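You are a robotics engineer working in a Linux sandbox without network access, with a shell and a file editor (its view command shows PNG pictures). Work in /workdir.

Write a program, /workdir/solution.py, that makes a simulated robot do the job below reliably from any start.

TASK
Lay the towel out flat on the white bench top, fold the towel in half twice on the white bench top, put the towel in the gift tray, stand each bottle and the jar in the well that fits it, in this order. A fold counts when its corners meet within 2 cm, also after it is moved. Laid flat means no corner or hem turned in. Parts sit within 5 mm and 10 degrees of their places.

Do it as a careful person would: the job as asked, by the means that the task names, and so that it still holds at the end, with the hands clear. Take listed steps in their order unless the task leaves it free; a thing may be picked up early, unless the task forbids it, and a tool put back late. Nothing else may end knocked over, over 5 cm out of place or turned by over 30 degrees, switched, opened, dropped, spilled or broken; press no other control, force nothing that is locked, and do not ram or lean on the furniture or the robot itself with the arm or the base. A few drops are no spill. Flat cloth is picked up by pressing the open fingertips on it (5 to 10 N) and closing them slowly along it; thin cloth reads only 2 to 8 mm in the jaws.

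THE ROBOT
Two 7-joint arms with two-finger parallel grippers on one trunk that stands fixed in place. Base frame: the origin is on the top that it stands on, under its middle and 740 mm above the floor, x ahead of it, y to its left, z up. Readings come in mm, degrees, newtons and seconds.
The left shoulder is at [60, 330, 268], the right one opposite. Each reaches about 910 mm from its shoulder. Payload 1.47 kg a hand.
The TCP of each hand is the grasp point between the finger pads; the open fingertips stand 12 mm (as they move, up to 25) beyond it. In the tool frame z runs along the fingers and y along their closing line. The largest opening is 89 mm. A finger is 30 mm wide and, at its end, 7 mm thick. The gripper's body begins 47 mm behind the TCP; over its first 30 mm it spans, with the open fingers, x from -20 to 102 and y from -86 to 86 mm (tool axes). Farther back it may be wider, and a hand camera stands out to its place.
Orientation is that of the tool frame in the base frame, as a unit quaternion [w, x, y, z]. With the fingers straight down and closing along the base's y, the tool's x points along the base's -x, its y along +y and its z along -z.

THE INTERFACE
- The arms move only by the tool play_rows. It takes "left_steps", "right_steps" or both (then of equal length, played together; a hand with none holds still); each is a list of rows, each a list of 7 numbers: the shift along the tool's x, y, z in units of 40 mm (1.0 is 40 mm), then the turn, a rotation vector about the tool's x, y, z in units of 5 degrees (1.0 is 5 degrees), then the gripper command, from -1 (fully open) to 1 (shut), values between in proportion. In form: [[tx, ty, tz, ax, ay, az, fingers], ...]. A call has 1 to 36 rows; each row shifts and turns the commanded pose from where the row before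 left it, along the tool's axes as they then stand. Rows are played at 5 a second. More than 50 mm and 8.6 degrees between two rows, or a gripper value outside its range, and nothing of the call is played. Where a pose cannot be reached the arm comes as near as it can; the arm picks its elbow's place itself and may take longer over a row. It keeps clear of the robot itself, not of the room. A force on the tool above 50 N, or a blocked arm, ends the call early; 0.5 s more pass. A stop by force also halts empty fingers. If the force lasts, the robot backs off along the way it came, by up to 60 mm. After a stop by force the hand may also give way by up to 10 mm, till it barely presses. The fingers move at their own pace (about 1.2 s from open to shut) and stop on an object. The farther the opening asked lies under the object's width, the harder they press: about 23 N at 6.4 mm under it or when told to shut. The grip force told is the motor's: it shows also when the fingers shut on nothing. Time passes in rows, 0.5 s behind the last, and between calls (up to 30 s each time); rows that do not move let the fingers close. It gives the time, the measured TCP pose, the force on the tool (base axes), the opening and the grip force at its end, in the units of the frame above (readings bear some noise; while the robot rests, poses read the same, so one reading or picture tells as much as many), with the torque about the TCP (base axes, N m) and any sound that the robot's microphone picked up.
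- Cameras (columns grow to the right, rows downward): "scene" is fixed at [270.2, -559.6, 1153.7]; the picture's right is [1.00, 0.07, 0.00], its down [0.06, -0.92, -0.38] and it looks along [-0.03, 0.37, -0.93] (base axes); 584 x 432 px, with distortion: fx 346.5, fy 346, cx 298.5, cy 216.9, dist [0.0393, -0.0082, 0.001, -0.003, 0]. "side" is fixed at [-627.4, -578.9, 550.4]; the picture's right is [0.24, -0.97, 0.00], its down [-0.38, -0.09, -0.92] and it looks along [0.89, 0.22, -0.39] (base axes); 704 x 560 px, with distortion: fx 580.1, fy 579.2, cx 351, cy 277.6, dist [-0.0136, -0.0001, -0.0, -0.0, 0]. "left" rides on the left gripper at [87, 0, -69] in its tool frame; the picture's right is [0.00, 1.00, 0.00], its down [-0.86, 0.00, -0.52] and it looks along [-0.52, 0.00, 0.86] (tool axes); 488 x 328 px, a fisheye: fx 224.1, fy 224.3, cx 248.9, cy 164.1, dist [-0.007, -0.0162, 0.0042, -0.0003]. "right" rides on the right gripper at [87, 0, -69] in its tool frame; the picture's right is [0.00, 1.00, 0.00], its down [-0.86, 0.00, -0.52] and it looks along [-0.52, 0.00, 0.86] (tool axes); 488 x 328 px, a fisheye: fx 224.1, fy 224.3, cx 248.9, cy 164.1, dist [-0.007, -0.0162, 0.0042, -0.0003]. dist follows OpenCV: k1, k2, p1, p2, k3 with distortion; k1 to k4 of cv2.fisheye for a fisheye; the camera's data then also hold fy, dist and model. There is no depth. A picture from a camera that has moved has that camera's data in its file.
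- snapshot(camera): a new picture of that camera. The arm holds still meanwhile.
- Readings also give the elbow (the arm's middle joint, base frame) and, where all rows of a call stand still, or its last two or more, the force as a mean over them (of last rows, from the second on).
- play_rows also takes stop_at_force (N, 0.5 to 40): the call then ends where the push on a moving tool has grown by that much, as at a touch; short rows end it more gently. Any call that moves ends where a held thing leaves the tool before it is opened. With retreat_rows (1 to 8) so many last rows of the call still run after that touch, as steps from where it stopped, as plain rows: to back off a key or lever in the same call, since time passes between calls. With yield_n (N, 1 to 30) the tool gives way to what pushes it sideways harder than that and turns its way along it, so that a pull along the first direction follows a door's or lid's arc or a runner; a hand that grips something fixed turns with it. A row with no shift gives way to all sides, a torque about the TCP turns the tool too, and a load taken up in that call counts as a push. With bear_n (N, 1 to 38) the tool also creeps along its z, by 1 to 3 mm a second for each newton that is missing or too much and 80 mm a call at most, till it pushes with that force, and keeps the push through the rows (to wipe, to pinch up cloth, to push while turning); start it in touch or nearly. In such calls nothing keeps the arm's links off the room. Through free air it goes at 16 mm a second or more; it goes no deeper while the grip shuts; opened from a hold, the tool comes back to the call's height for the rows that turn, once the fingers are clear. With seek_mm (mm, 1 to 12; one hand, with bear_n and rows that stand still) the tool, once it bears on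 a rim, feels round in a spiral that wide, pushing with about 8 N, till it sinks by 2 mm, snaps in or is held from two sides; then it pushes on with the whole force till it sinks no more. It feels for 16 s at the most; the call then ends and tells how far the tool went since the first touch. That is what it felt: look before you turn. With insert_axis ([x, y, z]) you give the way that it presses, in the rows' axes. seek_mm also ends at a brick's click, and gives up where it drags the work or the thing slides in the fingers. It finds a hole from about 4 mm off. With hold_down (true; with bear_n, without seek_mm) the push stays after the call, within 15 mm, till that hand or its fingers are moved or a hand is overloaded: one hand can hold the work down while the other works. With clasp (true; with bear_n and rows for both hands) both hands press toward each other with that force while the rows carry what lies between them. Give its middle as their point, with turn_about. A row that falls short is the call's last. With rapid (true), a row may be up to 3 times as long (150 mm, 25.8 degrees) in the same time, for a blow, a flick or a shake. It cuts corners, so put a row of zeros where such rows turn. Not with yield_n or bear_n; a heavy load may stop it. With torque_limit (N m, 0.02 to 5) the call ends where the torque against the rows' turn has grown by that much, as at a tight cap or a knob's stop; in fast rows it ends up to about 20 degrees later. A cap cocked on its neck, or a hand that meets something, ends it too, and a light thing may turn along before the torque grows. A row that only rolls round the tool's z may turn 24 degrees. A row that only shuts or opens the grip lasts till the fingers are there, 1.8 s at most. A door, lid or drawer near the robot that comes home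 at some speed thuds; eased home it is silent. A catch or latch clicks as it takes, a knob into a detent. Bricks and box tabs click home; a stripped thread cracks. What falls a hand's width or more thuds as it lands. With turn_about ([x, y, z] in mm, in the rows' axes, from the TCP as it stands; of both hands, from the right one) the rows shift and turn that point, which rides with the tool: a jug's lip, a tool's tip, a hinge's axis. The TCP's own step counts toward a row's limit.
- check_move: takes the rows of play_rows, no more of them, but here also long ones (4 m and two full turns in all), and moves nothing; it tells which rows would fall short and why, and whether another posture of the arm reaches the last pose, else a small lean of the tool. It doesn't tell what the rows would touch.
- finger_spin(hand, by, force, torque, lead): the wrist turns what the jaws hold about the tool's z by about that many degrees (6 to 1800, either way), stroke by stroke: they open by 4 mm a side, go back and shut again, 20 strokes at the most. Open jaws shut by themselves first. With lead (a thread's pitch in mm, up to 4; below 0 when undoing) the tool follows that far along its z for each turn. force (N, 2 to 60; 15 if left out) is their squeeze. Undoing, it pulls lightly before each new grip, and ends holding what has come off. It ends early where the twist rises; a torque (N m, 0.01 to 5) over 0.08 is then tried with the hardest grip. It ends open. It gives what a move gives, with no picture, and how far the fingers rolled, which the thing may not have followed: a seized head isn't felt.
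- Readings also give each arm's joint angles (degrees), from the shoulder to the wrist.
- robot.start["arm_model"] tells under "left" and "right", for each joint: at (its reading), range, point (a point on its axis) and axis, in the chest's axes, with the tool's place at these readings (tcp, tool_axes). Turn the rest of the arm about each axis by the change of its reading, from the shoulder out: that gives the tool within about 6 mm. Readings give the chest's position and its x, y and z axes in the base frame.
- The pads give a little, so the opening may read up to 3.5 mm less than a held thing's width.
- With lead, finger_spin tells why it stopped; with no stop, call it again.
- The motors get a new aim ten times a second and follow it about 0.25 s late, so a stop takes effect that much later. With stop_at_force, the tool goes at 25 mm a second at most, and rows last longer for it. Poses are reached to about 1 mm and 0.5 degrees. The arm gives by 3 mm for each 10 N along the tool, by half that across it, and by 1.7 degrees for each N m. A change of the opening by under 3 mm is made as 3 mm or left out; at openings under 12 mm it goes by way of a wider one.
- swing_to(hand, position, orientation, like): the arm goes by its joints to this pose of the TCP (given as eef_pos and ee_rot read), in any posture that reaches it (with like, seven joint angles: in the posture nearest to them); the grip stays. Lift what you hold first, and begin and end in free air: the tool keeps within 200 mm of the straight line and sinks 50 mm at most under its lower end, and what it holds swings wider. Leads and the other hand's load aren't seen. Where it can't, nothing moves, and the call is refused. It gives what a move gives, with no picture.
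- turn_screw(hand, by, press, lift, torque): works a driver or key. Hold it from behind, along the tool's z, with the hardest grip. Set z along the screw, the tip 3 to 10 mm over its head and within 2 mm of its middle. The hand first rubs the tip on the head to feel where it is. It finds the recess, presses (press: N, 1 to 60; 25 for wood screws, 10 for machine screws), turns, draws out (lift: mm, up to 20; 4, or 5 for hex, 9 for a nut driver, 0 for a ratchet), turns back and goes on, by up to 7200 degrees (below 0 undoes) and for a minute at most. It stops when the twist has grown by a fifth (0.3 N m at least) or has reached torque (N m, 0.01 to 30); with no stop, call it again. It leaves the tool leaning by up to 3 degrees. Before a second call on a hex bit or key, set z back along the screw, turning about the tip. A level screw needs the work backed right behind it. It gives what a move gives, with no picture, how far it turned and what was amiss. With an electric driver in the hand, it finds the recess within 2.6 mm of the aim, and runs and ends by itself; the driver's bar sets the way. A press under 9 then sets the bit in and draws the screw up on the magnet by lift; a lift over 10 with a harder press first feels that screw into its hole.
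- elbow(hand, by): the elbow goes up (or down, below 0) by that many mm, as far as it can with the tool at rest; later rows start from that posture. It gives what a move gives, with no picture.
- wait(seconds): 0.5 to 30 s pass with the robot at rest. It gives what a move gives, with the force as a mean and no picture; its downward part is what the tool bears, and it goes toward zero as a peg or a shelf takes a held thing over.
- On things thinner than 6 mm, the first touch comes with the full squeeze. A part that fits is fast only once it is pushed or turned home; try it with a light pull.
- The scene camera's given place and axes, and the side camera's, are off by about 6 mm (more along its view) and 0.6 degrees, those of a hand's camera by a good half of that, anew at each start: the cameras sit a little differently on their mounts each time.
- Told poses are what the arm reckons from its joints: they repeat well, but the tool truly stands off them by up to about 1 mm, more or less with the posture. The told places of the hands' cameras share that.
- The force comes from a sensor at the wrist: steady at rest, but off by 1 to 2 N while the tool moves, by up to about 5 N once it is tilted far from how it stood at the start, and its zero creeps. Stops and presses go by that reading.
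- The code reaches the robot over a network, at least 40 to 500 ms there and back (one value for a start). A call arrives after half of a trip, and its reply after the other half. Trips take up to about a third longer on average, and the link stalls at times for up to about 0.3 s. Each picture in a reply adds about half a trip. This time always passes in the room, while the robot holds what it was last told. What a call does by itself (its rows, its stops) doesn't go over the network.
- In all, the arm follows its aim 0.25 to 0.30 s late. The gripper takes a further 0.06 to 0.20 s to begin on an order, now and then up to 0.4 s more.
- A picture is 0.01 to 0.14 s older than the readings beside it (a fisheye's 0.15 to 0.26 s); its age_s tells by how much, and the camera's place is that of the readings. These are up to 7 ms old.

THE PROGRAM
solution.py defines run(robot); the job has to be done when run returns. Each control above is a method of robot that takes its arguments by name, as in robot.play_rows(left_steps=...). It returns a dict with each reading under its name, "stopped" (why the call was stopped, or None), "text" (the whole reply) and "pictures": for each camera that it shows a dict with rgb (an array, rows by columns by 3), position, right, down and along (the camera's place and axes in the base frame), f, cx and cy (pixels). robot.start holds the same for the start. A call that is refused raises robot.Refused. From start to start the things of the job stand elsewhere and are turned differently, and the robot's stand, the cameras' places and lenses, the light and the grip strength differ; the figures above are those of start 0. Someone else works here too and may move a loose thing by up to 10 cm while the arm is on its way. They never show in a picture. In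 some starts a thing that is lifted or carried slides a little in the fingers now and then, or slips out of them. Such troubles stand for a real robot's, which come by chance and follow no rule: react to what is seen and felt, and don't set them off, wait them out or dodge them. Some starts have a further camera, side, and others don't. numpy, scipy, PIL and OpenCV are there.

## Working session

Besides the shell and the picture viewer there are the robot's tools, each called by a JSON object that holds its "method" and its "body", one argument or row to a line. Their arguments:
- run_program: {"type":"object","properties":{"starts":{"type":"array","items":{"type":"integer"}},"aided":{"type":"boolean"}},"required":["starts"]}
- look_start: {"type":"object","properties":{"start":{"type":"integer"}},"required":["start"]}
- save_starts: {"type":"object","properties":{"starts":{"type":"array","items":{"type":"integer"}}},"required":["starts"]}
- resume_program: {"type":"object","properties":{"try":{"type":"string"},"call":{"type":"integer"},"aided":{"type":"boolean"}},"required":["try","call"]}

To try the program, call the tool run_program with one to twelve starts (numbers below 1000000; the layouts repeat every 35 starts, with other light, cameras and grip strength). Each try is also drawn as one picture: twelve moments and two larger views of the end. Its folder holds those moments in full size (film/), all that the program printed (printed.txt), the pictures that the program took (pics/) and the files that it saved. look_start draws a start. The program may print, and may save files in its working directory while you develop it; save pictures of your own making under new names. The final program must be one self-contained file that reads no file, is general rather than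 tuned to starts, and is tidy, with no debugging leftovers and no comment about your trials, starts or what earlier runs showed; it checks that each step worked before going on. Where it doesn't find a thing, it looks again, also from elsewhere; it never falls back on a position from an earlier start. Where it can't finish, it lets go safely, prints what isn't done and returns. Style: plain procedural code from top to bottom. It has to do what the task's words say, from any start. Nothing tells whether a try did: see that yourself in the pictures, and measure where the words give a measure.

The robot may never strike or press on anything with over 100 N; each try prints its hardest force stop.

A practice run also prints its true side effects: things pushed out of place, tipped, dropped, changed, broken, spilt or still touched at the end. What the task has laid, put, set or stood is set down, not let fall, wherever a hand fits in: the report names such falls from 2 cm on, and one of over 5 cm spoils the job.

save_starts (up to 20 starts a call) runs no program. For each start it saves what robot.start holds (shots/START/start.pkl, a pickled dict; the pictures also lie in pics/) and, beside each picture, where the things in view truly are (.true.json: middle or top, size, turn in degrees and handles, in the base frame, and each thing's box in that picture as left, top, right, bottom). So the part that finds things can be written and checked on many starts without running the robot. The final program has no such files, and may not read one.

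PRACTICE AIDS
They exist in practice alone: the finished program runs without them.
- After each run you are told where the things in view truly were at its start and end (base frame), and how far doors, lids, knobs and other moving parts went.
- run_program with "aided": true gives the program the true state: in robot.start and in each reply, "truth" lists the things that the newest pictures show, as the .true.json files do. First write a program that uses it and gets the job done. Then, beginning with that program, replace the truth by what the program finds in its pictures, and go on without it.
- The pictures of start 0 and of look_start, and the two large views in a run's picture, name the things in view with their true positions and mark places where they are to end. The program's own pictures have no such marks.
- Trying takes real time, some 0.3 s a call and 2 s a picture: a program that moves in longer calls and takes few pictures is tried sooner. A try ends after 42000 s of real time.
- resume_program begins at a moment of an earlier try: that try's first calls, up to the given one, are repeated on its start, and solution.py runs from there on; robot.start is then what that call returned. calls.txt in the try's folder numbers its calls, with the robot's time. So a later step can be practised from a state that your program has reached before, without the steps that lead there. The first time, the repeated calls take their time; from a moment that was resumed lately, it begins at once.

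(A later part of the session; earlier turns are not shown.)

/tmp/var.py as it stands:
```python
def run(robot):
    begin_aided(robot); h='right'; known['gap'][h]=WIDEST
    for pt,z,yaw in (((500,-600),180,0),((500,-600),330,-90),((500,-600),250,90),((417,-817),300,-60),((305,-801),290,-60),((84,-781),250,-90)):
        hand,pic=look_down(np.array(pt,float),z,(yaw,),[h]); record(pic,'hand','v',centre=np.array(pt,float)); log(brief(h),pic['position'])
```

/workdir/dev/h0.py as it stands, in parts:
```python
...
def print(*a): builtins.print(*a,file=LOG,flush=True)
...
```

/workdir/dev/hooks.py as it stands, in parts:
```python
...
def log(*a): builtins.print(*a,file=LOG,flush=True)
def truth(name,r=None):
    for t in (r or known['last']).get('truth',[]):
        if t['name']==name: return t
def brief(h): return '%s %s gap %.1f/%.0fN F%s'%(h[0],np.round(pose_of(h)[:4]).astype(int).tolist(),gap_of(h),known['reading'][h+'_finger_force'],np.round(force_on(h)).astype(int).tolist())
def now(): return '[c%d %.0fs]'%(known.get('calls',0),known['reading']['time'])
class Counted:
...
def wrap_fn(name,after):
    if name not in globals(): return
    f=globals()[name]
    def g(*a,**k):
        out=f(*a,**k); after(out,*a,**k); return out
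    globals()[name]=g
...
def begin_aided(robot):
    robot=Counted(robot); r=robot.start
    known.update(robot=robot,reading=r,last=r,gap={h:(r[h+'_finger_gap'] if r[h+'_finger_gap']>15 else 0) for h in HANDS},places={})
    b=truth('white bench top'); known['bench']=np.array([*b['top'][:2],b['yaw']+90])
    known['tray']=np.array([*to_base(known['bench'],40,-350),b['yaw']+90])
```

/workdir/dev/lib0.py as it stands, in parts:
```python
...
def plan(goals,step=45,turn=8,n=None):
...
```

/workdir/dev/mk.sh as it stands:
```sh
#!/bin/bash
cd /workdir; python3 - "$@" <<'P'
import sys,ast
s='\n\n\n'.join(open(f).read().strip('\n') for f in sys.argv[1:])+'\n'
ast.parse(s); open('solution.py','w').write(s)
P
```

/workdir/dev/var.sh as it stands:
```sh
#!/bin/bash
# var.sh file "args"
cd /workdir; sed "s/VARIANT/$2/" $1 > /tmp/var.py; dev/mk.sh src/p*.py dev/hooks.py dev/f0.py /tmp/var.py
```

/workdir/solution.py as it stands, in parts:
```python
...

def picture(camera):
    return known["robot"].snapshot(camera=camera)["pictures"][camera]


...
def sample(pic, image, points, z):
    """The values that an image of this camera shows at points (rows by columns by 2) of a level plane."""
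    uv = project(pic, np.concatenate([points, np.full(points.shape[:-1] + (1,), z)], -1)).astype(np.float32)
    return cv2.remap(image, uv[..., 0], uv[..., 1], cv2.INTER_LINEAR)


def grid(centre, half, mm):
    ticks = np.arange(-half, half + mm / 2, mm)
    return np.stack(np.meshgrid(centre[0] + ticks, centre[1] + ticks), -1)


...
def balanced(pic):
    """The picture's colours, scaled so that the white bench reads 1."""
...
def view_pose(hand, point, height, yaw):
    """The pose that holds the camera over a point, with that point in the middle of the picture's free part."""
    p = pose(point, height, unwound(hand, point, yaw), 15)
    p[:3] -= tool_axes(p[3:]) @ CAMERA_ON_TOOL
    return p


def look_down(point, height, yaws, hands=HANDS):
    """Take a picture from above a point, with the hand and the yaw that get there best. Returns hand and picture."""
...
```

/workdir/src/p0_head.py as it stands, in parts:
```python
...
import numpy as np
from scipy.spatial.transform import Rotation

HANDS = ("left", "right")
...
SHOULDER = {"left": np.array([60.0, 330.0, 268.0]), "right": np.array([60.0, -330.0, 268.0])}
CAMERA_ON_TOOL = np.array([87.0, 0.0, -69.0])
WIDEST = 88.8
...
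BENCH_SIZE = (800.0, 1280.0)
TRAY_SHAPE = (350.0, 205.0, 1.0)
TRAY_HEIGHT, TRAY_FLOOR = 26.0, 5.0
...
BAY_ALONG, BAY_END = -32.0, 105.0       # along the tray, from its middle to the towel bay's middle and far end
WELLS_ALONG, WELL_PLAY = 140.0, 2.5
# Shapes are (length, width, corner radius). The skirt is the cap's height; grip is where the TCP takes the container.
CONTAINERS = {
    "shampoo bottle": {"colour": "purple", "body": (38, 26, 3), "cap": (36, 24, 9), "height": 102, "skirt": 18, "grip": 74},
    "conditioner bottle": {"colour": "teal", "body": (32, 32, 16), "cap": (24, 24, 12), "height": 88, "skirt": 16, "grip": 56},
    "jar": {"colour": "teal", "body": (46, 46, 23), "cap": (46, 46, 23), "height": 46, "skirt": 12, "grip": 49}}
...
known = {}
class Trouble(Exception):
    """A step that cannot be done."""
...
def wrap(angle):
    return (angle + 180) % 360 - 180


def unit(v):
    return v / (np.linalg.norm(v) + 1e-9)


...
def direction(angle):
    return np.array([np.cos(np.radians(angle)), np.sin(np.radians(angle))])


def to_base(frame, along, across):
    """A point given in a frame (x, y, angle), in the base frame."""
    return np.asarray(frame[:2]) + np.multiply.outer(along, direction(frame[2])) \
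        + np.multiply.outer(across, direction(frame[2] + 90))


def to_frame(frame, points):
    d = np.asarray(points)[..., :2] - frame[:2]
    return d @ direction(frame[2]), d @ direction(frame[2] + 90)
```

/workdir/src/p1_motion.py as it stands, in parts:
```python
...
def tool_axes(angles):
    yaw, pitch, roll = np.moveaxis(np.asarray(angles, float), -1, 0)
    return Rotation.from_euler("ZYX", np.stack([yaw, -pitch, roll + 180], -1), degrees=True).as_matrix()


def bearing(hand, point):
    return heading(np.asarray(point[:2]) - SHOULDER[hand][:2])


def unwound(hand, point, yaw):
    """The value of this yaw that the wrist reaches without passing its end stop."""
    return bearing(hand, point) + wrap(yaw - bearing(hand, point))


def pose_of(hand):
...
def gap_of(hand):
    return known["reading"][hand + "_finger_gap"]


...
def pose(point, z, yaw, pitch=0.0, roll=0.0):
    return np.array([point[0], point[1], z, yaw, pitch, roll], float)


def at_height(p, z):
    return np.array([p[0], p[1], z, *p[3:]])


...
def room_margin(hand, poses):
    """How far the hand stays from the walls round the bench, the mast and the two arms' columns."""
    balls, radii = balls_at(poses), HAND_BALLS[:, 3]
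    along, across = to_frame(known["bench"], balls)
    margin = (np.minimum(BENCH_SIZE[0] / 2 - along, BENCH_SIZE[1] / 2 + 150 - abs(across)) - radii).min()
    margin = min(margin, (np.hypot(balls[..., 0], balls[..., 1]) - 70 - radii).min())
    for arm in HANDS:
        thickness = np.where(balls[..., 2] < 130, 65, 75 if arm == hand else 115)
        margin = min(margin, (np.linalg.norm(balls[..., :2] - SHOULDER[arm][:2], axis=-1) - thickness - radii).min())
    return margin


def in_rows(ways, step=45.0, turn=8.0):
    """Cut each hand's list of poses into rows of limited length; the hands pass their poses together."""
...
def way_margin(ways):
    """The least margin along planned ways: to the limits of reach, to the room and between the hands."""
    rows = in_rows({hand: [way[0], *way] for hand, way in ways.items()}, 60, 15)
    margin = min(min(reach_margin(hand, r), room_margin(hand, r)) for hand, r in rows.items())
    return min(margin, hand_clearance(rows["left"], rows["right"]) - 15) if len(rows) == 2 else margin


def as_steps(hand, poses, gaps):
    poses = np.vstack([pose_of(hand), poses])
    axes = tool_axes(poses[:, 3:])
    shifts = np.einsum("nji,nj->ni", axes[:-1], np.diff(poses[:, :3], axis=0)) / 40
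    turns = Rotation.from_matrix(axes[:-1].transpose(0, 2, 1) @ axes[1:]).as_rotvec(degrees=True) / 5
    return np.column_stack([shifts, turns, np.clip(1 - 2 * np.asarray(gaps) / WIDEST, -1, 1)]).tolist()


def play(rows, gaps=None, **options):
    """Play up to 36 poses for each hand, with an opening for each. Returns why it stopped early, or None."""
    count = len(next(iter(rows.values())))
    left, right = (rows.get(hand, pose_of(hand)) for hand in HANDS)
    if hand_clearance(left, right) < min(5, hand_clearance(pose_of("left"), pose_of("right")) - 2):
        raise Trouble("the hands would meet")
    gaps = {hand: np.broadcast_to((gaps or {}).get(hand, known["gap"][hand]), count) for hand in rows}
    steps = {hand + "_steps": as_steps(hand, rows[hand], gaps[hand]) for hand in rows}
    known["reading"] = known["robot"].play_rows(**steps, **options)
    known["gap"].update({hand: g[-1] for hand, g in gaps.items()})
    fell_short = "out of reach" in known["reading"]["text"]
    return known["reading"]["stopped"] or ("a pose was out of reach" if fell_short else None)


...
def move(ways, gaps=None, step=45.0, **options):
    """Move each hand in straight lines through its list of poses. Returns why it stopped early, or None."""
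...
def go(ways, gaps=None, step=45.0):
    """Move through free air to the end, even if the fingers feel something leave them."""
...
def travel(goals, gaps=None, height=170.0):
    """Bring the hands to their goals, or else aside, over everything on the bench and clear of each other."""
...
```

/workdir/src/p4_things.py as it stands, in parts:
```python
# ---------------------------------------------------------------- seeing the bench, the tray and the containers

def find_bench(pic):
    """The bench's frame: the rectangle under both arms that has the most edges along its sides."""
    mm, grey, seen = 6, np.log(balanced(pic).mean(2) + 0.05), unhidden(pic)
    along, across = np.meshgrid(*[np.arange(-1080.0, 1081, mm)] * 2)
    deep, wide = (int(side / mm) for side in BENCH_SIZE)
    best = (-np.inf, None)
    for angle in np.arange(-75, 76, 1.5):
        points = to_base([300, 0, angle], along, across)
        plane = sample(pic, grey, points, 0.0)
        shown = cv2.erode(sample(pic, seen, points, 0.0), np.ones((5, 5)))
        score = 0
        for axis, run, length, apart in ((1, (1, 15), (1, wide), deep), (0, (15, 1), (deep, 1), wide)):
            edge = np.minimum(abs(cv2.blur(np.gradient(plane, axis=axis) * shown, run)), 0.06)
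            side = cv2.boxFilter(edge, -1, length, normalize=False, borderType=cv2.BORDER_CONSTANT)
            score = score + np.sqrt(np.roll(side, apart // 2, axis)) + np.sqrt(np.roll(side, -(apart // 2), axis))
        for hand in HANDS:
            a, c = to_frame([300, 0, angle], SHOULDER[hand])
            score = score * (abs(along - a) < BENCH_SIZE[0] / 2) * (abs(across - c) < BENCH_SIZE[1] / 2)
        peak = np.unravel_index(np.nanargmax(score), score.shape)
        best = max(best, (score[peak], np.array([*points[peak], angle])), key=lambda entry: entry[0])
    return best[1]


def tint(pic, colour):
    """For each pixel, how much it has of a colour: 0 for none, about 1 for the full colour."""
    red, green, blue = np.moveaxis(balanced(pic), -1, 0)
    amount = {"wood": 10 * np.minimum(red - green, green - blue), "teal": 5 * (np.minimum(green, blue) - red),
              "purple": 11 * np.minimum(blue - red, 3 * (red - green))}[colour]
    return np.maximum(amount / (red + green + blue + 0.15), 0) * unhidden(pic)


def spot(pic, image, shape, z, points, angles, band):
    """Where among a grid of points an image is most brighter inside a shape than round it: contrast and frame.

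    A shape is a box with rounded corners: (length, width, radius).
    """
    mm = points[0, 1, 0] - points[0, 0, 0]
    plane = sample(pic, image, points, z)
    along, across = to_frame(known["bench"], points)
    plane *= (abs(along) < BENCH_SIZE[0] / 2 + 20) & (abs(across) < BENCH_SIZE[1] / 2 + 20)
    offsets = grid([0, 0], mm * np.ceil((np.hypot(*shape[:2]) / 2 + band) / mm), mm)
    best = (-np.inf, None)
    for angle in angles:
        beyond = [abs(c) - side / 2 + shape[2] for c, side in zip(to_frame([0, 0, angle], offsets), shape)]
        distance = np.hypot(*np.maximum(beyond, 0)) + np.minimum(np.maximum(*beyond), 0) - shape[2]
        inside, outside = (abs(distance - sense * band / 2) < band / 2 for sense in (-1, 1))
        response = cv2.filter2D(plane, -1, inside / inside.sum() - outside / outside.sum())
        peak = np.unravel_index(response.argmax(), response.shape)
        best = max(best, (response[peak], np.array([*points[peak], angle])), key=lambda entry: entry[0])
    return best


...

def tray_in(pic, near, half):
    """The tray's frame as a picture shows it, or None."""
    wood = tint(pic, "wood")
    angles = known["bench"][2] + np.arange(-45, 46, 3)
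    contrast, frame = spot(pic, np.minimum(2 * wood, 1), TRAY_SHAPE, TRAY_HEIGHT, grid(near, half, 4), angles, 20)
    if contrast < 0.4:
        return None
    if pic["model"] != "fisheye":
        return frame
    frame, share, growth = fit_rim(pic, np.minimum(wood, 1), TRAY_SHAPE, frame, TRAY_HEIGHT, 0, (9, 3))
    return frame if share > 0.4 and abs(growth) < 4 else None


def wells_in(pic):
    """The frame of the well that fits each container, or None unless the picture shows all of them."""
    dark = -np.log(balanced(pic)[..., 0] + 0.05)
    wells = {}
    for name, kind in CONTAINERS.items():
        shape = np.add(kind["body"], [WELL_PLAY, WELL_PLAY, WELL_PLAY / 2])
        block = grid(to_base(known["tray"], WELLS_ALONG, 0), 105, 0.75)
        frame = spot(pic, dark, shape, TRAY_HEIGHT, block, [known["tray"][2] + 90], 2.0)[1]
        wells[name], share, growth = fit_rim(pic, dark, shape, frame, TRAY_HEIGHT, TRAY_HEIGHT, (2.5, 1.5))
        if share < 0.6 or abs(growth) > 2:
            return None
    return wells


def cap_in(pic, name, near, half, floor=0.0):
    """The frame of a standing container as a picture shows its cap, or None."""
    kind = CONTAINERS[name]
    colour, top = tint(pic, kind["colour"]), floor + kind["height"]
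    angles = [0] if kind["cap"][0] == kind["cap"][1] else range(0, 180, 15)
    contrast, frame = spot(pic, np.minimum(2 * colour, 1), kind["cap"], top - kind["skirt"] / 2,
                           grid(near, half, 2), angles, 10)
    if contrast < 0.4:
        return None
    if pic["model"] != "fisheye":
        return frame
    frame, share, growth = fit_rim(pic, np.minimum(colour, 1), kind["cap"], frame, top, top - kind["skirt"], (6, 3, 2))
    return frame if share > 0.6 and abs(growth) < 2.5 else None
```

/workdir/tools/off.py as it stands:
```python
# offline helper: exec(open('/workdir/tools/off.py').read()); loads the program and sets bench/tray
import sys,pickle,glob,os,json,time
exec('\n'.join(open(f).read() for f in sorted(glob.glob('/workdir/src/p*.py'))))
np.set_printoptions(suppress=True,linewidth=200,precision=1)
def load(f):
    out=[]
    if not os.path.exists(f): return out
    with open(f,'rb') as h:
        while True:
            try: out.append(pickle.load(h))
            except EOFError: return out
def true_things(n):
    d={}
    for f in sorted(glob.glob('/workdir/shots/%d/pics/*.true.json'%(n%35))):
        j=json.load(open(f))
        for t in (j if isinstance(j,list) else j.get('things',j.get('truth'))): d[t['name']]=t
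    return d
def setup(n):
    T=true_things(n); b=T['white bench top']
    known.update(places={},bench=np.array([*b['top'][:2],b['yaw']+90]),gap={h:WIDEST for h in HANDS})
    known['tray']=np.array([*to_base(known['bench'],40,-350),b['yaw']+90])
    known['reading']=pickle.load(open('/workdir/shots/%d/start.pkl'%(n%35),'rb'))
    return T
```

```bash
cd /workdir && python3 - <<'E'
s=open('src/p4_things.py').read()
a=s.index('def find_bench'); b=s.index('def tint')
s=s[:a]+s[b:]
s=s.replace("seeing the bench, the tray and the containers","seeing the tray and the containers")
a=s.index('def spot'); b=s.index('    offsets = grid(')
s=s[:a]+'''def spot(plane, points, shape, angles, band):
    """Where the values at a grid of points are most higher inside a shape than round it: contrast and frame."""
    mm = points[0, 1, 0] - points[0, 0, 0]
'''+s[b:]
a=s.index('def tray_in')
s=s[:a]+'''def tray_in(pic, near, half):
    """The tray's frame, pointing away from the robot, as a picture shows it, or None."""
    wood, points = tint(pic, "wood"), grid(near, half, 5)
    plane = sample(pic, np.minimum(2 * wood, 1), points, TRAY_HEIGHT)
    contrast, frame = spot(plane, points, TRAY_SHAPE, range(-90, 90, 3), 20)
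    if contrast < 0.4:
        return None
    if pic["model"] != "fisheye":
        return frame
    frame, share, growth = fit_rim(pic, np.minimum(wood, 1), TRAY_SHAPE, frame, TRAY_HEIGHT, 0, (10, 3))
    return frame if share > 0.4 and abs(growth) < 4 else None


def wells_in(pic):
    """The frame of the well that fits each container, or None unless the picture shows all of them."""
    dark = -np.log(balanced(pic)[..., 0] + 0.05)
    points = grid(to_base(known["tray"], WELLS_ALONG, 0), 105, 0.75)
    plane = sample(pic, dark, points, TRAY_HEIGHT)
    wells = {}
    for name, kind in CONTAINERS.items():
        shape = np.add(kind["body"], [WELL_PLAY, WELL_PLAY, WELL_PLAY / 2])
        frame = spot(plane, points, shape, [known["tray"][2] + 90], 2.0)[1]
        wells[name], share, growth = fit_rim(pic, dark, shape, frame, TRAY_HEIGHT, TRAY_HEIGHT, (2.5, 1.5))
        if share < 0.6 or abs(growth) > 2:
            return None
    return wells


def cap_in(pic, name, near, half, floor=0.0):
    """The frame of a container that stands on the bench, or at the height floor, as a picture shows its cap, or None."""
    kind, points = CONTAINERS[name], grid(near, half, 2)
    colour, top = tint(pic, kind["colour"]), floor + kind["height"]
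    along, across = to_frame(known["bench"], points)
    plane = sample(pic, np.minimum(2 * colour, 1), points, top - kind["skirt"] / 2)
    plane *= (abs(along) < BENCH_SIZE[0] / 2 + 30) & (abs(across) < BENCH_SIZE[1] / 2 + 30)
    contrast, frame = spot(plane, points, kind["cap"], [0] if is_round(name) else range(0, 180, 15), 10)
    if contrast < 0.4:
        return None
    if pic["model"] != "fisheye":
        return frame
    frame, share, growth = fit_rim(pic, np.minimum(colour, 1), kind["cap"], frame, top, top - kind["skirt"], (6, 3, 2))
    return frame if share > 0.6 and abs(growth) < 2.5 else None


def is_round(name):
    return CONTAINERS[name]["body"][0] == CONTAINERS[name]["body"][1]


def look_at_tray():
    """Measure the tray from above, after finding it again if it is not where it was."""
    for attempt in range(4):
        pic = look_down(to_base(known["tray"], 20, 0), 340, known["tray"][2] + np.array([90, -90]), ["right"])[1]
        frame = tray_in(pic, known["tray"][:2], 330)
        if frame is not None:
            known["tray"] = frame
            return pic
        travel({})
        known["tray"] = search_tray()
    raise Trouble("the tray is not to be seen")


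def search_tray():
    """The tray's rough frame, from the fixed camera or else from the right hand's."""
    frame = tray_in(picture("scene"), (400, -300), 700)
    for turn in (0, 40, -40):
        if frame is None:
            point = SHOULDER["right"][:2] + 300 * direction(turn)
            travel({"right": view_pose("right", point, 480, turn)}, height=300)
            frame = tray_in(picture("right"), point, 500)
        if frame is None:
            frame = tray_in(picture("scene"), (400, -300), 700)
    if frame is None:
        raise Trouble("the tray is not to be seen")
    return frame


def calibrate_right_camera():
    """Find how the right camera sits on its mount: the offset with which all views put the wells at the same places."""
    def disagreement(offset):
        places = []
        for pic, wells in views:
            axes, true = camera_axes(pic), remounted(pic, offset)
            rays = (wells - pic["position"]) @ axes @ camera_axes(true).T
            places.append(true["position"] + rays * (TRAY_HEIGHT - true["position"][2]) / rays[:, 2:])
        return np.concatenate([(places - np.mean(places, axis=0)).ravel() / 0.3, offset / ([3.5] * 3 + [0.4] * 3)])

    for _ in range(3):
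        views = []
        for along, height, turn in ((0, 320, 90), (0, 170, 90), (-70, 170, 0), (0, 170, -90), (0, 320, -90)):
            point = to_base(known["tray"], WELLS_ALONG + along, 0)
            pic = look_down(point, height, known["tray"][2] + turn + np.array([0, 25, -25]), ["right"])[1]
            wells = wells_in(pic)
            if wells:
                views.append((pic, np.array([[*well[:2], TRAY_HEIGHT] for well in wells.values()])))
        fit = least_squares(disagreement, np.zeros(6)) if len(views) > 3 else None
        if fit and abs(fit.fun).max() < 4:
            known["mount"]["right"] = fit.x
            return
        look_at_tray()
    raise Trouble("the wells are not to be seen")


def survey():
    """Find the tray and, from it, the bench on which it stands square; then calibrate the camera that works at it."""
    for measure in (lambda: known.update(tray=search_tray()), look_at_tray):
        measure()
        known["bench"] = np.array([*to_base(known["tray"], *BENCH_FROM_TRAY), known["tray"][2]])
    calibrate_right_camera()
    look_at_tray()
'''
open('src/p4_things.py','w').write(s)
s=open('src/p2_vision.py').read()
s=s.replace('''def picture(camera):
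    return known["robot"].snapshot(camera=camera)["pictures"][camera]
''','''def camera_axes(pic):
    return np.column_stack([pic["right"], pic["down"], pic["along"]])


def remounted(pic, offset):
    """A picture whose camera is shifted and turned by an offset, given along and about its own axes."""
    axes = camera_axes(pic)
    right, down, along = (axes @ Rotation.from_rotvec(offset[3:], degrees=True).as_matrix()).T
    return {**pic, "position": pic["position"] + axes @ offset[:3], "right": right, "down": down, "along": along}


def picture(camera):
    pic = known["robot"].snapshot(camera=camera)["pictures"][camera]
    return remounted(pic, known["mount"].get(camera, np.zeros(6)))
''')
open('src/p2_vision.py','w').write(s)
s=open('src/p0_head.py').read()
s=s.replace("from scipy.spatial","from scipy.optimize import least_squares\nfrom scipy.spatial").replace("TRAY_SHAPE =","BENCH_FROM_TRAY = (-40.0, 350.0)\nTRAY_SHAPE =")
open('src/p0_head.py','w').write(s)
for f in ('dev/hooks.py','tools/off.py'):
    s=open(f).read().replace("places={}","places={},mount={}"); open(f,'w').write(s)
E
cat > /tmp/t4.py <<'E'
exec(open('/workdir/tools/off.py').read())
TN={"shampoo bottle":'small shampoo bottle',"conditioner bottle":'round conditioner bottle',"jar":'small mask jar'}
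bad=[]
for n in range(35):
    T=setup(n); B,R=known['bench'].copy(),known['tray'].copy(); pic=known['reading']['pictures']['scene']
    t0=time.process_time(); tr=tray_in(pic,(400,-300),700); e=[np.abs(tr-R).max() if tr is not None else 999]
    for k in CONTAINERS:
        f=cap_in(pic,k,B[:2],700); e.append(999 if f is None else np.abs(f[:2]-T[TN[k]]['centre'][:2]).max())
    if max(e)>32: print(n,np.int32(e),'%.1fs'%(time.process_time()-t0))
T=setup(27); O=load('/workdir/runs/054_start27/obs.pkl')
_fit=fit_rim
def fit_rim(*a):
    o=_fit(*a); print('      fit',a[2],o[0],'share %.2f grow %.2f'%o[1:]); return o
for k in range(3):
    pic=O[k]['cam']; print(k,'tray',tray_in(pic,known['tray'][:2],330)); wells_in(pic)
for k in range(3,6):
    for nm in CONTAINERS: print(k,nm,T[TN[nm]]['centre']); cap_in(O[k]['cam'],nm,T[TN[nm]]['centre'][:2],130)
E
python3 /tmp/t4.py
```

```text
7 [25 19 59 18] 0.9s
12 [ 10 999   5   7] 0.8s
0 tray None
      fit [40.5 28.5  4.2] [ 499.3 -595.5   89.6] share 0.87 grow -1.19
      fit [34.5 34.5 17.2] [ 499.  -536.6   90. ] share 0.99 grow -0.48
      fit [48.5 48.5 24.2] [ 497.9 -665.2   89.8] share 0.97 grow -0.59
      fit (350.0, 205.0, 1.0) [ 363.7 -595.7   -0.4] share 0.83 grow -3.75
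1 tray [ 363.7 -595.7   -0.4]
      fit [40.5 28.5  4.2] [ 499.5 -593.7   90.2] share 1.00 grow -1.12
      fit [34.5 34.5 17.2] [ 499.5 -533.8   90. ] share 0.95 grow -0.84
      fit [48.5 48.5 24.2] [ 498.6 -662.8   90.1] share 0.97 grow -0.69
      fit (350.0, 205.0, 1.0) [ 364.6 -603.3   -0. ] share 0.49 grow -3.16
2 tray [ 364.6 -603.3   -0. ]
      fit [40.5 28.5  4.2] [ 501.2 -595.4   88.9] share 1.00 grow -0.79
      fit [34.5 34.5 17.2] [ 501.3 -536.    90. ] share 1.00 grow -0.60
      fit [48.5 48.5 24.2] [ 500.2 -664.8   90. ] share 0.99 grow -0.66
3 shampoo bottle [417.0, -817.0, 51.0]
      fit (36, 24, 9) [ 415.8 -816.8   90. ] share 1.00 grow -0.38
3 conditioner bottle [305.0, -801.0, 44.0]
      fit (24, 24, 12) [ 305.2 -800.6    0. ] share 0.82 grow -0.58
3 jar [84.0, -781.0, 23.0]
4 shampoo bottle [417.0, -817.0, 51.0]
      fit (36, 24, 9) [ 412.3 -817.2   89.6] share 0.99 grow -0.25
4 conditioner bottle [305.0, -801.0, 44.0]
      fit (24, 24, 12) [ 303.4 -801.4   -0. ] share 1.00 grow -0.41
4 jar [84.0, -781.0, 23.0]
5 shampoo bottle [417.0, -817.0, 51.0]
5 conditioner bottle [305.0, -801.0, 44.0]
      fit (24, 24, 12) [ 300.1 -802.1    0.2] share 0.78 grow -0.39
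5 jar [84.0, -781.0, 23.0]
      fit (46, 46, 23) [  82.8 -780.6   -0. ] share 1.00 grow -0.76
```

```bash
cd /workdir && python3 - <<'E'
s=open('src/p4_things.py').read()
s=s.replace("abs(growth) < 4 else None","abs(growth) < 6 else None")
a=s.index('def wells_in'); b=s.index('def cap_in')
s=s[:a]+'''def well_in(pic, name):
    """The frame of the well that fits a container, as a picture shows it, or None."""
    dark = -np.log(balanced(pic)[..., 0] + 0.05)
    points = grid(to_base(known["tray"], WELLS_ALONG, 0), 105, 0.75)
    shape = np.add(CONTAINERS[name]["body"], [WELL_PLAY, WELL_PLAY, WELL_PLAY / 2])
    frame = spot(sample(pic, dark, points, TRAY_HEIGHT), points, shape, [known["tray"][2] + 90], 2.0)[1]
    frame, share, growth = fit_rim(pic, dark, shape, frame, TRAY_HEIGHT, TRAY_HEIGHT, (2.5, 1.5))
    return np.array([*frame[:2], known["tray"][2] + 90]) if share > 0.7 and abs(growth) < 1.8 else None


'''+s[b:]
s=s.replace('''            wells = wells_in(pic)
            if wells:
                views.append((pic, np.array([[*well[:2], TRAY_HEIGHT] for well in wells.values()])))''','''            wells = [well_in(pic, name) for name in CONTAINERS]
            if all(well is not None for well in wells):
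                views.append((pic, np.array([[*well[:2], TRAY_HEIGHT] for well in wells])))''')
s=s.replace('''            known["mount"]["right"] = fit.x
''','''            known["mount"]["right"] = fit.x
            known["wells"] = {name: to_frame(known["tray"], np.mean([wells[k] for _, wells in views], axis=0))
                              for k, name in enumerate(CONTAINERS)}
''')
open('src/p4_things.py','w').write(s)
s=open('src/p0_head.py').read().replace("140.0, 2.5","140.0, 2.0"); open('src/p0_head.py','w').write(s)
s=open('src/p1_motion.py').read()
s=s.replace('''def play(rows,''','''def reachable(hand, poses):
    """Whether the robot itself finds that the hand can go through these poses from where it is."""
    rows = in_rows({hand: [pose_of(hand), *poses]}, 200, 40)[hand]
    steps = as_steps(hand, rows, np.full(len(rows), known["gap"][hand]))
    return known["robot"].check_move(**{hand + "_steps": steps})["every row is in reach"]


def play(rows,''')
open('src/p1_motion.py','w').write(s)
E
cat > src/p8_containers.py <<'E'
# ---------------------------------------------------------------- standing the containers in their wells

CARRY_RISE = 120.0      # a container lifted by this much passes over the others
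JAW_PLAY = 16.0         # how much wider than a container the jaws are opened


def hand_points(gap):
    """Points all over the fingers, their links, the body and the camera, in the tool frame."""
    boxes = [(-15, 15, gap / 2, gap / 2 + 12, -15, 25), (-16, 16, gap / 2, gap / 2 + 28, -47, -15),
             (-20, 20, 0, 86, -77, -47), (20, 102, 0, 30, -90, -47), (-45, 45, 0, 45, -100, -77)]
    points = np.array([point for box in boxes for point in itertools.product(
        *(np.linspace(low, high, int((high - low) / 15) + 2) for low, high in zip(box[::2], box[1::2])))])
    return np.vstack([points, points * [1, -1, 1]])


def container_clearance(p, gap, standing):
    """How far the hand in this pose stays from containers, given by name as (frame, height of its foot)."""
    points = p[:3] + hand_points(gap) @ tool_axes(p[3:]).T
    margins = [50.0]
    for name, (frame, floor) in standing.items():
        kind = CONTAINERS[name]
        beside = np.linalg.norm(points[:, :2] - frame[:2], axis=1) - kind["body"][0] / 2 - 2
        margins.append(np.maximum(beside, points[:, 2] - floor - kind["height"]).min())
    return min(margins)


def off_the_column(p, radius=260):
    """A pose of the right hand, moved straight out from its column if it is nearer than this."""
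    outward = p[:2] - SHOULDER["right"][:2]
    return np.array([*(SHOULDER["right"][:2] + unit(outward) * max(radius, np.linalg.norm(outward))), *p[2:]])


def well_of(name):
    return np.array([*to_base(known["tray"], *known["wells"][name]), known["tray"][2] + 90])


def look_at_container(name, point, floor=0.0):
    """The container's frame from close above a point, or None; the others in view are noted too."""
    outward = bearing("right", point)
    yaws = [outward + turn for turn in range(-150, 151, 30)]
    pic = look_down(point[:2], floor + CONTAINERS[name]["height"] + 200, yaws, ["right"])[1]
    for other, (frame, foot) in known["standing"].items():
        seen = cap_in(pic, other, frame[:2], 130, foot) if other != name else None
        if seen is not None:
            known["standing"][other] = (seen, foot)
    return cap_in(pic, name, point[:2], 200, floor)


def container_guesses(name):
    """Places where a container may stand: where it was seen, what the fixed camera shows, then views from above."""
    if name in known["standing"]:
        yield known["standing"][name][0]
    yield cap_in(picture("scene"), name, known["bench"][:2], 760)
    for along, across in ((0, -200), (-220, -130), (170, -150), (-220, 60), (0, 150)):
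        point = to_base(known["tray"], along, across)
        yaws = [bearing("right", point) + turn for turn in range(-120, 121, 40)]
        yield cap_in(look_down(point, 430, yaws, ["right"])[1], name, point, 330)
        yield cap_in(picture("scene"), name, known["bench"][:2], 760)


def find_container(name):
    """Note where a container stands, from close above. False if it is not to be seen standing."""
    for guess in container_guesses(name):
        frame = None if guess is None else look_at_container(name, guess)
        if frame is not None:
            known["standing"][name] = (frame, 0.0)
            return True
    known["standing"].pop(name, None)
    return False


def over_well(name, well, yaw, grip):
    """The pose that has a container, held as in grip, seated in its well."""
    return pose(well, TRAY_FLOOR + grip[2], unwound("right", well, yaw), grip[4])


def plan_transfer(name):
    """Ways to take a container and seat it, the best first: (margin, grip, width between the jaws, yaw at the well)."""
    kind, frame, well = CONTAINERS[name], known["standing"][name][0], well_of(name)
    others = {other: place for other, place in known["standing"].items() if other != name}

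    def margin_at(p, width):
        way = [p, at_height(p, p[2] + CARRY_RISE)]
        return min(way_margin({"right": way + [off_the_column(way[1])]}), container_clearance(p, width + JAW_PLAY, others))

    plans = []
    for pitch in (0, -12, 12, -24, 24):
        height = kind["grip"] + 15 * abs(np.sin(np.radians(pitch)))
        seats = {}
        for turn in range(0, 360, 15 if is_round(name) else 90):
            width = kind["body"][int(turn % 180 == 0)]
            seats[turn] = margin_at(over_well(name, well, well[2] + turn, pose(well, height, 0, pitch)), width)
        for turn in seats:
            width = kind["body"][int(turn % 180 == 0)]
            grip = pose(frame, height, unwound("right", frame, frame[2] + turn), pitch)
            seat = max((other for other in seats if is_round(name) or (other - turn) % 180 == 0),
                       key=lambda other: min(seats[other], 15) - abs(wrap(2 * other)) / 90
                       - abs(unwound("right", well, well[2] + other) - grip[3]) / 200)
            margin = min(margin_at(grip, width), seats[seat])
            score = min(margin, 15) - abs(pitch) / 5 - width / 6 - abs(grip[3] - bearing("right", frame)) / 100
            plans.append((score, margin, grip, width, well[2] + seat))
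    return [plan[1:] for plan in sorted(plans, key=lambda plan: -plan[0])]


def take_container(name):
    """Grip a container and lift it. Returns its grip, its width and the yaw at its well, or None."""
    for margin, grip, width, yaw in plan_transfer(name)[:8]:
        hover = at_height(grip, CONTAINERS[name]["height"] + 48)
        above = at_height(grip, grip[2] + CARRY_RISE)
        if margin > -5:
            travel({"right": off_the_column(above)}, {"right": WIDEST})
            if reachable("right", [above, hover, grip]):
                break
    else:
        raise Trouble(f"the {name} is out of reach")
    go({"right": [above, hover]})
    before = known["standing"][name][0]
    frame = cap_in(picture("right"), name, before[:2], 50)
    taken = frame is not None and np.linalg.norm(frame[:2] - before[:2]) < 8
    if taken:
        grip[:2] = frame[:2]
        go({"right": [at_height(grip, hover[2])] * 2}, {"right": width + JAW_PLAY})
        taken = move({"right": [grip]}, step=10, stop_at_force=3) is None
    if taken:
        set_fingers({"right": width - 7}, 6)
        taken = abs(gap_of("right") - width + 1) < 4
        if not taken:
            set_fingers({"right": width + JAW_PLAY}, 3)
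    grip = pose_of("right")
    above = at_height(grip, above[2])
    go({"right": [at_height(grip, min(grip[2] + 20, above[2])), above, off_the_column(above)]}, step=25)
    return (grip, width, yaw) if taken else None


def still_held(width):
    return gap_of("right") > width - 5


def look_at_well(name, grip, yaw):
    """Carry a container to where the camera sees its well beside it, and measure the well."""
    for _ in range(3):
        well = well_of(name)
        view = at_height(over_well(name, well, yaw, grip), grip[2] + CARRY_RISE)
        camera = view[:3] + tool_axes(view[3:]) @ CAMERA_ON_TOOL
        ahead = (camera[2] - TRAY_HEIGHT) * np.tan(np.radians(grip[4] - 8))
        view[:2] += well[:2] - camera[:2] - ahead * direction(view[3])
        views = [view + part * np.array([*(well[:2] - view[:2]), 0, 0, 0, 0]) for part in (0, 0.3, 0.6, 1)]
        travel({"right": next((p for p in views if way_margin({"right": [p]}) > 5), views[-1])}, height=view[2])
        pic = picture("right")
        seen = well_in(pic, name)
        if seen is not None and np.linalg.norm(seen[:2] - well[:2]) < 6:
            return seen
        frame = tray_in(pic, known["tray"][:2], 330)
        known["tray"] = search_tray() if frame is None else frame
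    return well_of(name) if seen is None else seen


def seat_container(name, grip, width, yaw):
    """Lower a held container into its well and let it go. True if it went in."""
    seated = over_well(name, look_at_well(name, grip, yaw), yaw, grip)
    if not still_held(width):
        return False
    go({"right": [at_height(seated, pose_of("right")[2]), at_height(seated, seated[2] + 45)]}, step=30)
    for shift in [0, 0], [0, 0], [3, 0], [-3, 0], [0, 3], [0, -3]:
        aim = pose(to_base([*seated[:2], seated[3]], *shift), *seated[2:5])
        go({"right": [at_height(aim, pose_of("right")[2] + 4)]})
        move({"right": [at_height(aim, seated[2] - 4)]}, step=4, stop_at_force=3)
        if pose_of("right")[2] > seated[2] + 15 and still_held(width):
            down = tool_axes(seated[3:])[2] * -1
            play({"right": np.tile(pose_of("right"), (5, 1))}, bear_n=8, seek_mm=3, insert_axis=down.tolist())
        if pose_of("right")[2] < seated[2] + 15 or not still_held(width):
            break
    else:
        raise Trouble(f"the {name} does not go into its well")
    set_fingers({"right": width + JAW_PLAY}, 4)
    go({"right": [at_height(pose_of("right"), seated[2] + CARRY_RISE)]}, step=25)
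    return True


def stands_in_well(name):
    well = well_of(name)
    frame = look_at_container(name, well, TRAY_FLOOR)
    return frame is not None and np.linalg.norm(frame[:2] - well[:2]) < 5


def stand_containers():
    """Stand the containers in their wells, the tallest first, which keeps the hand's body clear of the rest."""
    look_at_tray()
    for name in CONTAINERS:
        find_container(name)
    for name in CONTAINERS:
        for _ in range(5):
            if not find_container(name):
                raise Trouble(f"the {name} is not to be seen standing")
            held = take_container(name)
            if held and seat_container(name, *held) and stands_in_well(name):
                known["standing"][name] = (well_of(name), TRAY_FLOOR)
                break
        else:
            raise Trouble(f"the {name} would not stand in its well")
E
cat >> dev/hooks.py <<'E'
def begin_plain(robot):
    robot=Counted(robot); r=robot.start
    known.update(robot=robot,reading=r,last=r,gap={h:(r[h+'_finger_gap'] if r[h+'_finger_gap']>15 else 0) for h in HANDS},places={},mount={},standing={})
TN={"shampoo bottle":'small shampoo bottle',"conditioner bottle":'round conditioner bottle',"jar":'small mask jar'}
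def tpos(name):
    t=truth(TN.get(name,name)); return t and (t['centre'],t['yaw'],t['tilt'])
def f1(v): return None if v is None else np.round(np.asarray(v,float),1).tolist()
wrap_fn('look_at_tray',lambda out,*a,**k: log(now(),'tray',f1(known['tray']),tpos('gift tray')))
wrap_fn('calibrate_right_camera',lambda out,*a,**k: log(now(),'mount',np.round(known['mount']['right'],2).tolist(),[f1(w) for w in known['wells'].values()]))
wrap_fn('look_at_container',lambda out,name,*a,**k: log(now(),'look',name,f1(out),tpos(name)))
wrap_fn('take_container',lambda out,name,*a,**k: log(now(),'take',name,out and (f1(out[0]),out[1],f1(out[2])),brief('right')))
wrap_fn('look_at_well',lambda out,name,*a,**k: log(now(),'well',name,f1(out),f1(well_of(name)),tpos(name)))
wrap_fn('reachable',lambda out,*a,**k: out or log(now(),'NOT reachable',known['last']['text'][:300].replace('\n',' ')))
_set_fingers=set_fingers
def set_fingers(gaps,rows=3):
    if known.get('verbose'): log(now(),'  fingers',*[brief(h) for h in gaps],'z %.1f'%pose_of('right')[2])
    return _set_fingers(gaps,rows)
def guarded(f):
    try: f()
    except Exception:
        import traceback; log(now(),traceback.format_exc()[-900:])
E
cat > dev/e33.py <<'E'
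def run(robot):
    begin_plain(robot); known['verbose']=1
    guarded(lambda:(survey(),stand_containers()))
E
python3 - <<'E'
s=open('/workdir/src/p1_motion.py').read()
s=s.replace('''    along, across = to_frame(known["bench"], balls)
    margin = (np.minimum(BENCH_SIZE[0] / 2 - along, BENCH_SIZE[1] / 2 + 150 - abs(across)) - radii).min()
    margin = min(margin, (np.hypot(balls[..., 0], balls[..., 1]) - 70 - radii).min())
''','''    margin = (np.hypot(balls[..., 0], balls[..., 1]) - 70 - radii).min()
    if "bench" in known:
        along, across = to_frame(known["bench"], balls)
        margin = min(margin, (np.minimum(BENCH_SIZE[0] / 2 - along, BENCH_SIZE[1] / 2 + 150 - abs(across)) - radii).min())
''')
open('/workdir/src/p1_motion.py','w').write(s)
E
cat > /tmp/t5.py <<'E'
exec(open('/workdir/tools/off.py').read())
TN={"shampoo bottle":'small shampoo bottle',"conditioner bottle":'round conditioner bottle',"jar":'small mask jar'}
for n in range(35):
    T=setup(n); known['wells']=dict(zip(CONTAINERS,((140,4),(140,64),(140,-65))))
    known['standing']={k:(np.array([*T[v]['centre'][:2],T[v]['yaw']]),0.) for k,v in TN.items()}; s='%2d '%n; t0=time.process_time(); odd=False
    for k in CONTAINERS:
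        m,g,w,y=plan_transfer(k)[0]; s+='| %s m%d yaw %d pitch %d w%d seat %d '%(k[:3],m,g[3],g[4],w,wrap(y)); known['standing'][k]=(well_of(k),5.); odd|= m<10 or g[4]!=0 or w==38
    if odd or n<1: print(s,'%.1fs'%(time.process_time()-t0))
E
python3 /tmp/t5.py; dev/var.sh dev/e33.py ""
```

```text
 0 | sha m50 yaw -61 pitch -12 w26 seat -90 | con m19 yaw -62 pitch 0 w32 seat 90 | jar m24 yaw -42 pitch 0 w46 seat -90  0.5s
 1 | sha m50 yaw -18 pitch 0 w26 seat -90 | con m19 yaw -27 pitch 0 w32 seat 90 | jar m32 yaw -92 pitch -12 w46 seat -90  0.7s
 4 | sha m50 yaw 62 pitch 0 w26 seat 90 | con m19 yaw -18 pitch 0 w32 seat 90 | jar m-5 yaw 46 pitch -24 w46 seat -90  0.7s
 6 | sha m50 yaw 32 pitch 0 w26 seat 90 | con m19 yaw -2 pitch 0 w32 seat 90 | jar m-35 yaw 8 pitch -24 w46 seat -90  0.6s
 8 | sha m41 yaw 43 pitch 0 w26 seat 90 | con m25 yaw -4 pitch -12 w32 seat 90 | jar m24 yaw -15 pitch 0 w46 seat -90  0.7s
 9 | sha m19 yaw -59 pitch 12 w26 seat -45 | con m18 yaw 78 pitch -12 w32 seat 135 | jar m14 yaw -35 pitch 12 w46 seat -45  0.5s
10 | sha m31 yaw -80 pitch 0 w26 seat -90 | con m19 yaw -14 pitch 0 w32 seat 90 | jar m32 yaw -28 pitch -12 w46 seat -90  0.6s
11 | sha m22 yaw -117 pitch -12 w26 seat -90 | con m19 yaw -27 pitch 0 w32 seat 90 | jar m24 yaw -53 pitch 0 w46 seat -90  0.5s
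14 | sha m50 yaw -35 pitch 0 w26 seat -90 | con m22 yaw -83 pitch -24 w32 seat 90 | jar m24 yaw -65 pitch 0 w46 seat -90  0.5s
15 | sha m42 yaw -57 pitch 0 w26 seat -90 | con m19 yaw -14 pitch 0 w32 seat 90 | jar m32 yaw -29 pitch -12 w46 seat -90  0.5s
17 | sha m45 yaw -87 pitch 0 w26 seat -90 | con m19 yaw -3 pitch 0 w32 seat 90 | jar m32 yaw -32 pitch -12 w46 seat -90  0.4s
19 | sha m33 yaw -12 pitch 0 w26 seat -90 | con m19 yaw -5 pitch 0 w32 seat 90 | jar m33 yaw -24 pitch -24 w46 seat -90  0.3s
22 | sha m50 yaw -86 pitch 0 w26 seat -90 | con m25 yaw -18 pitch -12 w32 seat 90 | jar m24 yaw -19 pitch 0 w46 seat -90  0.5s
24 | sha m42 yaw -85 pitch 0 w26 seat -90 | con m19 yaw -19 pitch 0 w32 seat 90 | jar m32 yaw -59 pitch -12 w46 seat -90  0.6s
25 | sha m0 yaw -31 pitch -24 w38 seat 0 | con m25 yaw 12 pitch -12 w32 seat 90 | jar m24 yaw -1 pitch 0 w46 seat -90  0.6s
30 | sha m33 yaw -19 pitch 0 w26 seat -90 | con m19 yaw -21 pitch 0 w32 seat 90 | jar m33 yaw -55 pitch -24 w46 seat -90  0.6s
```

```bash
cd /workdir && python3 - <<'E'
s=open('src/p8_containers.py').read()
s=s.replace('''    """A pose of the right hand, moved straight out from its column if it is nearer than this."""
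    outward = p[:2] - SHOULDER["right"][:2]
    return np.array([*(SHOULDER["right"][:2] + unit(outward) * max(radius, np.linalg.norm(outward))), *p[2:]])
''','''    """A pose of the right hand, moved forward if it is nearer to its column than this."""
    x, y = SHOULDER["right"][:2]
    return np.array([max(p[0], x + np.sqrt(radius ** 2 - (p[1] - y) ** 2)), *p[1:]]) if abs(p[1] - y) < radius else p
''').replace("(0, -12, 12, -24, 24)","(0, -12, 12, -24, 24, -33)")
open('src/p8_containers.py','w').write(s)
E
python3 /tmp/t5.py | grep -E "^( 4| 6|25|19|14) "; dev/var.sh dev/e33.py ""
```

```text
 4 | sha m50 yaw 62 pitch 0 w26 seat 90 | con m19 yaw -18 pitch 0 w32 seat 90 | jar m8 yaw 76 pitch -24 w46 seat -90  0.7s
 6 | sha m50 yaw 32 pitch 0 w26 seat 90 | con m19 yaw -2 pitch 0 w32 seat 90 | jar m18 yaw 53 pitch -24 w46 seat -90  0.7s
14 | sha m50 yaw -35 pitch 0 w26 seat -90 | con m22 yaw -83 pitch -24 w32 seat 90 | jar m24 yaw -65 pitch 0 w46 seat -90  0.7s
19 | sha m33 yaw -12 pitch 0 w26 seat -90 | con m19 yaw -5 pitch 0 w32 seat 90 | jar m33 yaw -24 pitch -24 w46 seat -90  0.6s
25 | sha m0 yaw -31 pitch -24 w38 seat 0 | con m25 yaw 12 pitch -12 w32 seat 90 | jar m24 yaw -1 pitch 0 w46 seat -90  0.6s
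```

{"method": "run_program", "body": {
  "starts": [4],
  "aided": true
}}

```text
start 4: the program ran to its end; ended at 60 s after 39 calls; force stops 0; side effects: none; picture: runs/055_start4/film.png
truly, at the start (base frame, mm): towel middle [363.0, 371.0, 19.0], its own corners [[389.0, 316.0, 3.0], [444.0, 416.0, 3.0], [225.0, 452.0, 3.0], [351.0, 237.0, 4.0]], 33% lying open; white bench top top [320.0, 150.0, 0.0], turned -90.0 degrees; tray top [328.0, -200.0, 5.0], turned -90.0 degrees; round conditioner bottle middle [426.0, -450.0, 44.0], turned 12.0 degrees; small shampoo bottle middle [576.0, -286.0, 51.0], turned 63.0 degrees; small mask jar middle [82.0, -226.0, 23.0], turned -134.0 degrees; gift tray middle [360.0, -200.0, 13.0], turned -90.0 degrees
truly, at the end (base frame, mm): towel middle [363.0, 371.0, 19.0], its own corners [[389.0, 316.0, 3.0], [444.0, 416.0, 3.0], [225.0, 452.0, 3.0], [351.0, 237.0, 4.0]], 33% lying open; white bench top top [320.0, 150.0, 0.0], turned -90.0 degrees; tray top [328.0, -200.0, 5.0], turned -90.0 degrees; round conditioner bottle middle [426.0, -450.0, 44.0], turned 12.0 degrees; small shampoo bottle middle [576.0, -286.0, 51.0], turned 63.0 degrees; small mask jar middle [82.0, -226.0, 23.0], turned -134.0 degrees; gift tray middle [360.0, -200.0, 13.0], turned -90.0 degrees
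```

```bash
cd /workdir && cut -c1-260 $(ls -d runs/* | tail -1)/log.txt
```

```text
[c3 6s] tray [364.2, -197.5, -0.1] ([360.0, -200.0, 13.0], -90.0, 0)
[c15 23s] tray [360.1, -201.4, -0.0] ([360.0, -200.0, 13.0], -90.0, 0)
[c27 42s] tray [359.7, -201.2, -0.0] ([360.0, -200.0, 13.0], -90.0, 0)
[c39 60s] tray [359.4, -201.2, -0.0] ([360.0, -200.0, 13.0], -90.0, 0)
[c39 60s] Traceback (most recent call last):
  File "solution.py", line 1340, in guarded
    try: f()
         ~^^
  File "solution.py", line 1395, in <lambda>
    guarded(lambda:(survey(),stand_containers()))
                    ~~~~~~^^
  File "solution.py", line 678, in survey
    calibrate_right_camera()
    ~~~~~~~~~~~~~~~~~~~~~~^^
  File "solution.py", line 1301, in g
    out=f(*a,**k); after(out,*a,**k); return out
  File "solution.py", line 670, in calibrate_right_camera
    raise Trouble("the wells are not to be seen")
<run_path>.Trouble: the wells are not to be seen
```

```bash
cd /workdir && ls runs/055_start4/pics | head -30 | tr '\n' ' '; f=$(ls runs/055_start4/pics/*right.json | head -2 | tail -1); cat $f | tr -d ' \n' | cut -c1-600; cat >> tools/off.py <<'E'
def pics(d,cam='right'):
    out=[]
    for f in sorted(glob.glob('/workdir/runs/%s/pics/*_%s.png'%(d,cam))):
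        j=json.load(open(f[:-4]+'.json')); j={k:(np.array(v) if isinstance(v,list) else v) for k,v in j.items()}
        j['rgb']=cv2.imread(f)[...,::-1].copy(); j['file']=os.path.basename(f); out.append(j)
    return out
E
```

```text
000_left.json 000_left.png 000_right.json 000_right.png 000_scene.json 000_scene.png 000_side.json 000_side.png 001_scene.json 001_scene.png 004_right.json 004_right.png 006_right.json 006_right.png 008_right.json 008_right.png 011_right.json 011_right.png 013_right.json 013_right.png 016_right.json 016_right.png 018_right.json 018_right.png 021_right.json 021_right.png 023_right.json 023_right.png 026_right.json 026_right.png {"position":[370.3,-210.1,340.7],"right":[1.0,-0.0024,0.0019],"down":[-0.0029,-0.9616,0.2746],"along":[0.0012,-0.2746,-0.9616],"f":224.1,"cx":248.9,"cy":164.1,"fy":224.3,"dist":[-0.007,-0.0162,0.0042,-0.0003],"model":"fisheye","age_s":0.226}
```

```bash
cd /workdir && cat > /tmp/v.py <<'E'
exec(open('/workdir/tools/off.py').read())
setup(4); P=pics('055_start4')[2:7]
_fit=fit_rim
def fit_rim(*a):
    o=_fit(*a); print('  ',o[0],'share %.2f grow %.2f'%o[1:],end=''); return o
for p in P:
    print(p['file'],p['position'],end=''); [well_in(p,k) for k in CONTAINERS]; print()
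t=[cv2.resize(p['rgb'],None,fx=.6,fy=.6,interpolation=cv2.INTER_AREA) for p in P]
cv2.imwrite('/workdir/view/a.png',np.hstack(t)[...,::-1])
E
python3 /tmp/v.py; sed -n 1,18p runs/055_start4/calls.txt | tr '\n' ';'
```

```text
006_right.png [ 504.2 -197.5  319.9]   [ 501.9 -191.5   90.3] share 1.00 grow -0.89   [ 501.8 -130.4   90. ] share 0.97 grow -0.49   [ 501.2 -262.8   89.9] share 1.00 grow -0.34
008_right.png [ 503.9 -198.1  169.5]   [ 501.4 -191.1   90.1] share 0.91 grow 0.43   [ 501.4 -128.8   90. ] share 0.49 grow 0.45   [ 501.1 -263.6   89.9] share 1.00 grow 0.62
011_right.png [ 434.5 -197.5  170.7]   [ 504.8 -194.8   89.4] share 0.58 grow 0.48   [ 588.5 -305.    90. ] share 0.00 grow 0.00   [ 504.3 -267.    89.8] share 1.00 grow 0.48
013_right.png [ 505.1 -198.4  170.2]   [ 498.6 -196.5   90.4] share 1.00 grow 0.55   [ 498.7 -134.    90. ] share 0.90 grow 0.47   [ 498.5 -269.4   90. ] share 0.62 grow 0.79
016_right.png [ 503.  -198.   320.8]   [ 499.6 -195.6   90.8] share 0.99 grow -0.71   [ 499.6 -134.6   90.1] share 0.99 grow -0.57   [ 499.1 -266.8   89.9] share 0.98 grow -0.28
1 0.1 s snapshot;2 6.4 s play_rows;3 6.5 s snapshot;4 8.7 s play_rows;5 8.8 s snapshot;6 10.6 s play_rows;7 10.7 s snapshot;8 14.3 s play_rows;9 14.4 s snapshot;10 18.6 s play_rows;11 18.6 s snapshot;12 20.5 s play_rows;13 20.6 s snapshot;14 22.6 s play_rows;15 22.7 s snapshot;16 28.0 s play_rows;17 28.1 s snapshot;18 29.9 s play_rows;
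```

View /workdir/view/a.png

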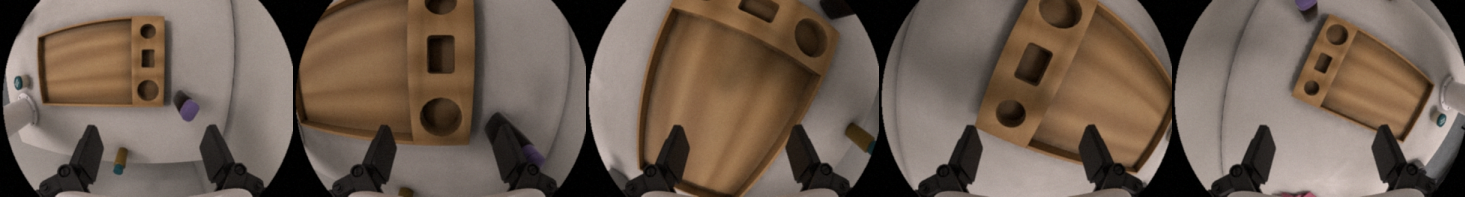

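```bash
cd /workdir && python3 - <<'E'
s=open('src/p4_things.py').read()
s=s.replace("((0, 320, 90), (0, 170, 90), (-70, 170, 0), (0, 170, -90), (0, 320, -90))","((0, 380, 90), (-140, 235, 90), (0, 235, 90), (0, 235, 0), (0, 235, -90), (-140, 235, -90))")
s=s.replace("known[\"tray\"][2] + turn + np.array([0, 25, -25])","[known[\"tray\"][2] + turn]")
s=s.replace('dark = -np.log(balanced(pic)[..., 0] + 0.05)','dark = -2 * balanced(pic)[..., 0]')
open('src/p4_things.py','w').write(s)
E
dev/var.sh dev/e33.py ""
```

```text
(no output)
```

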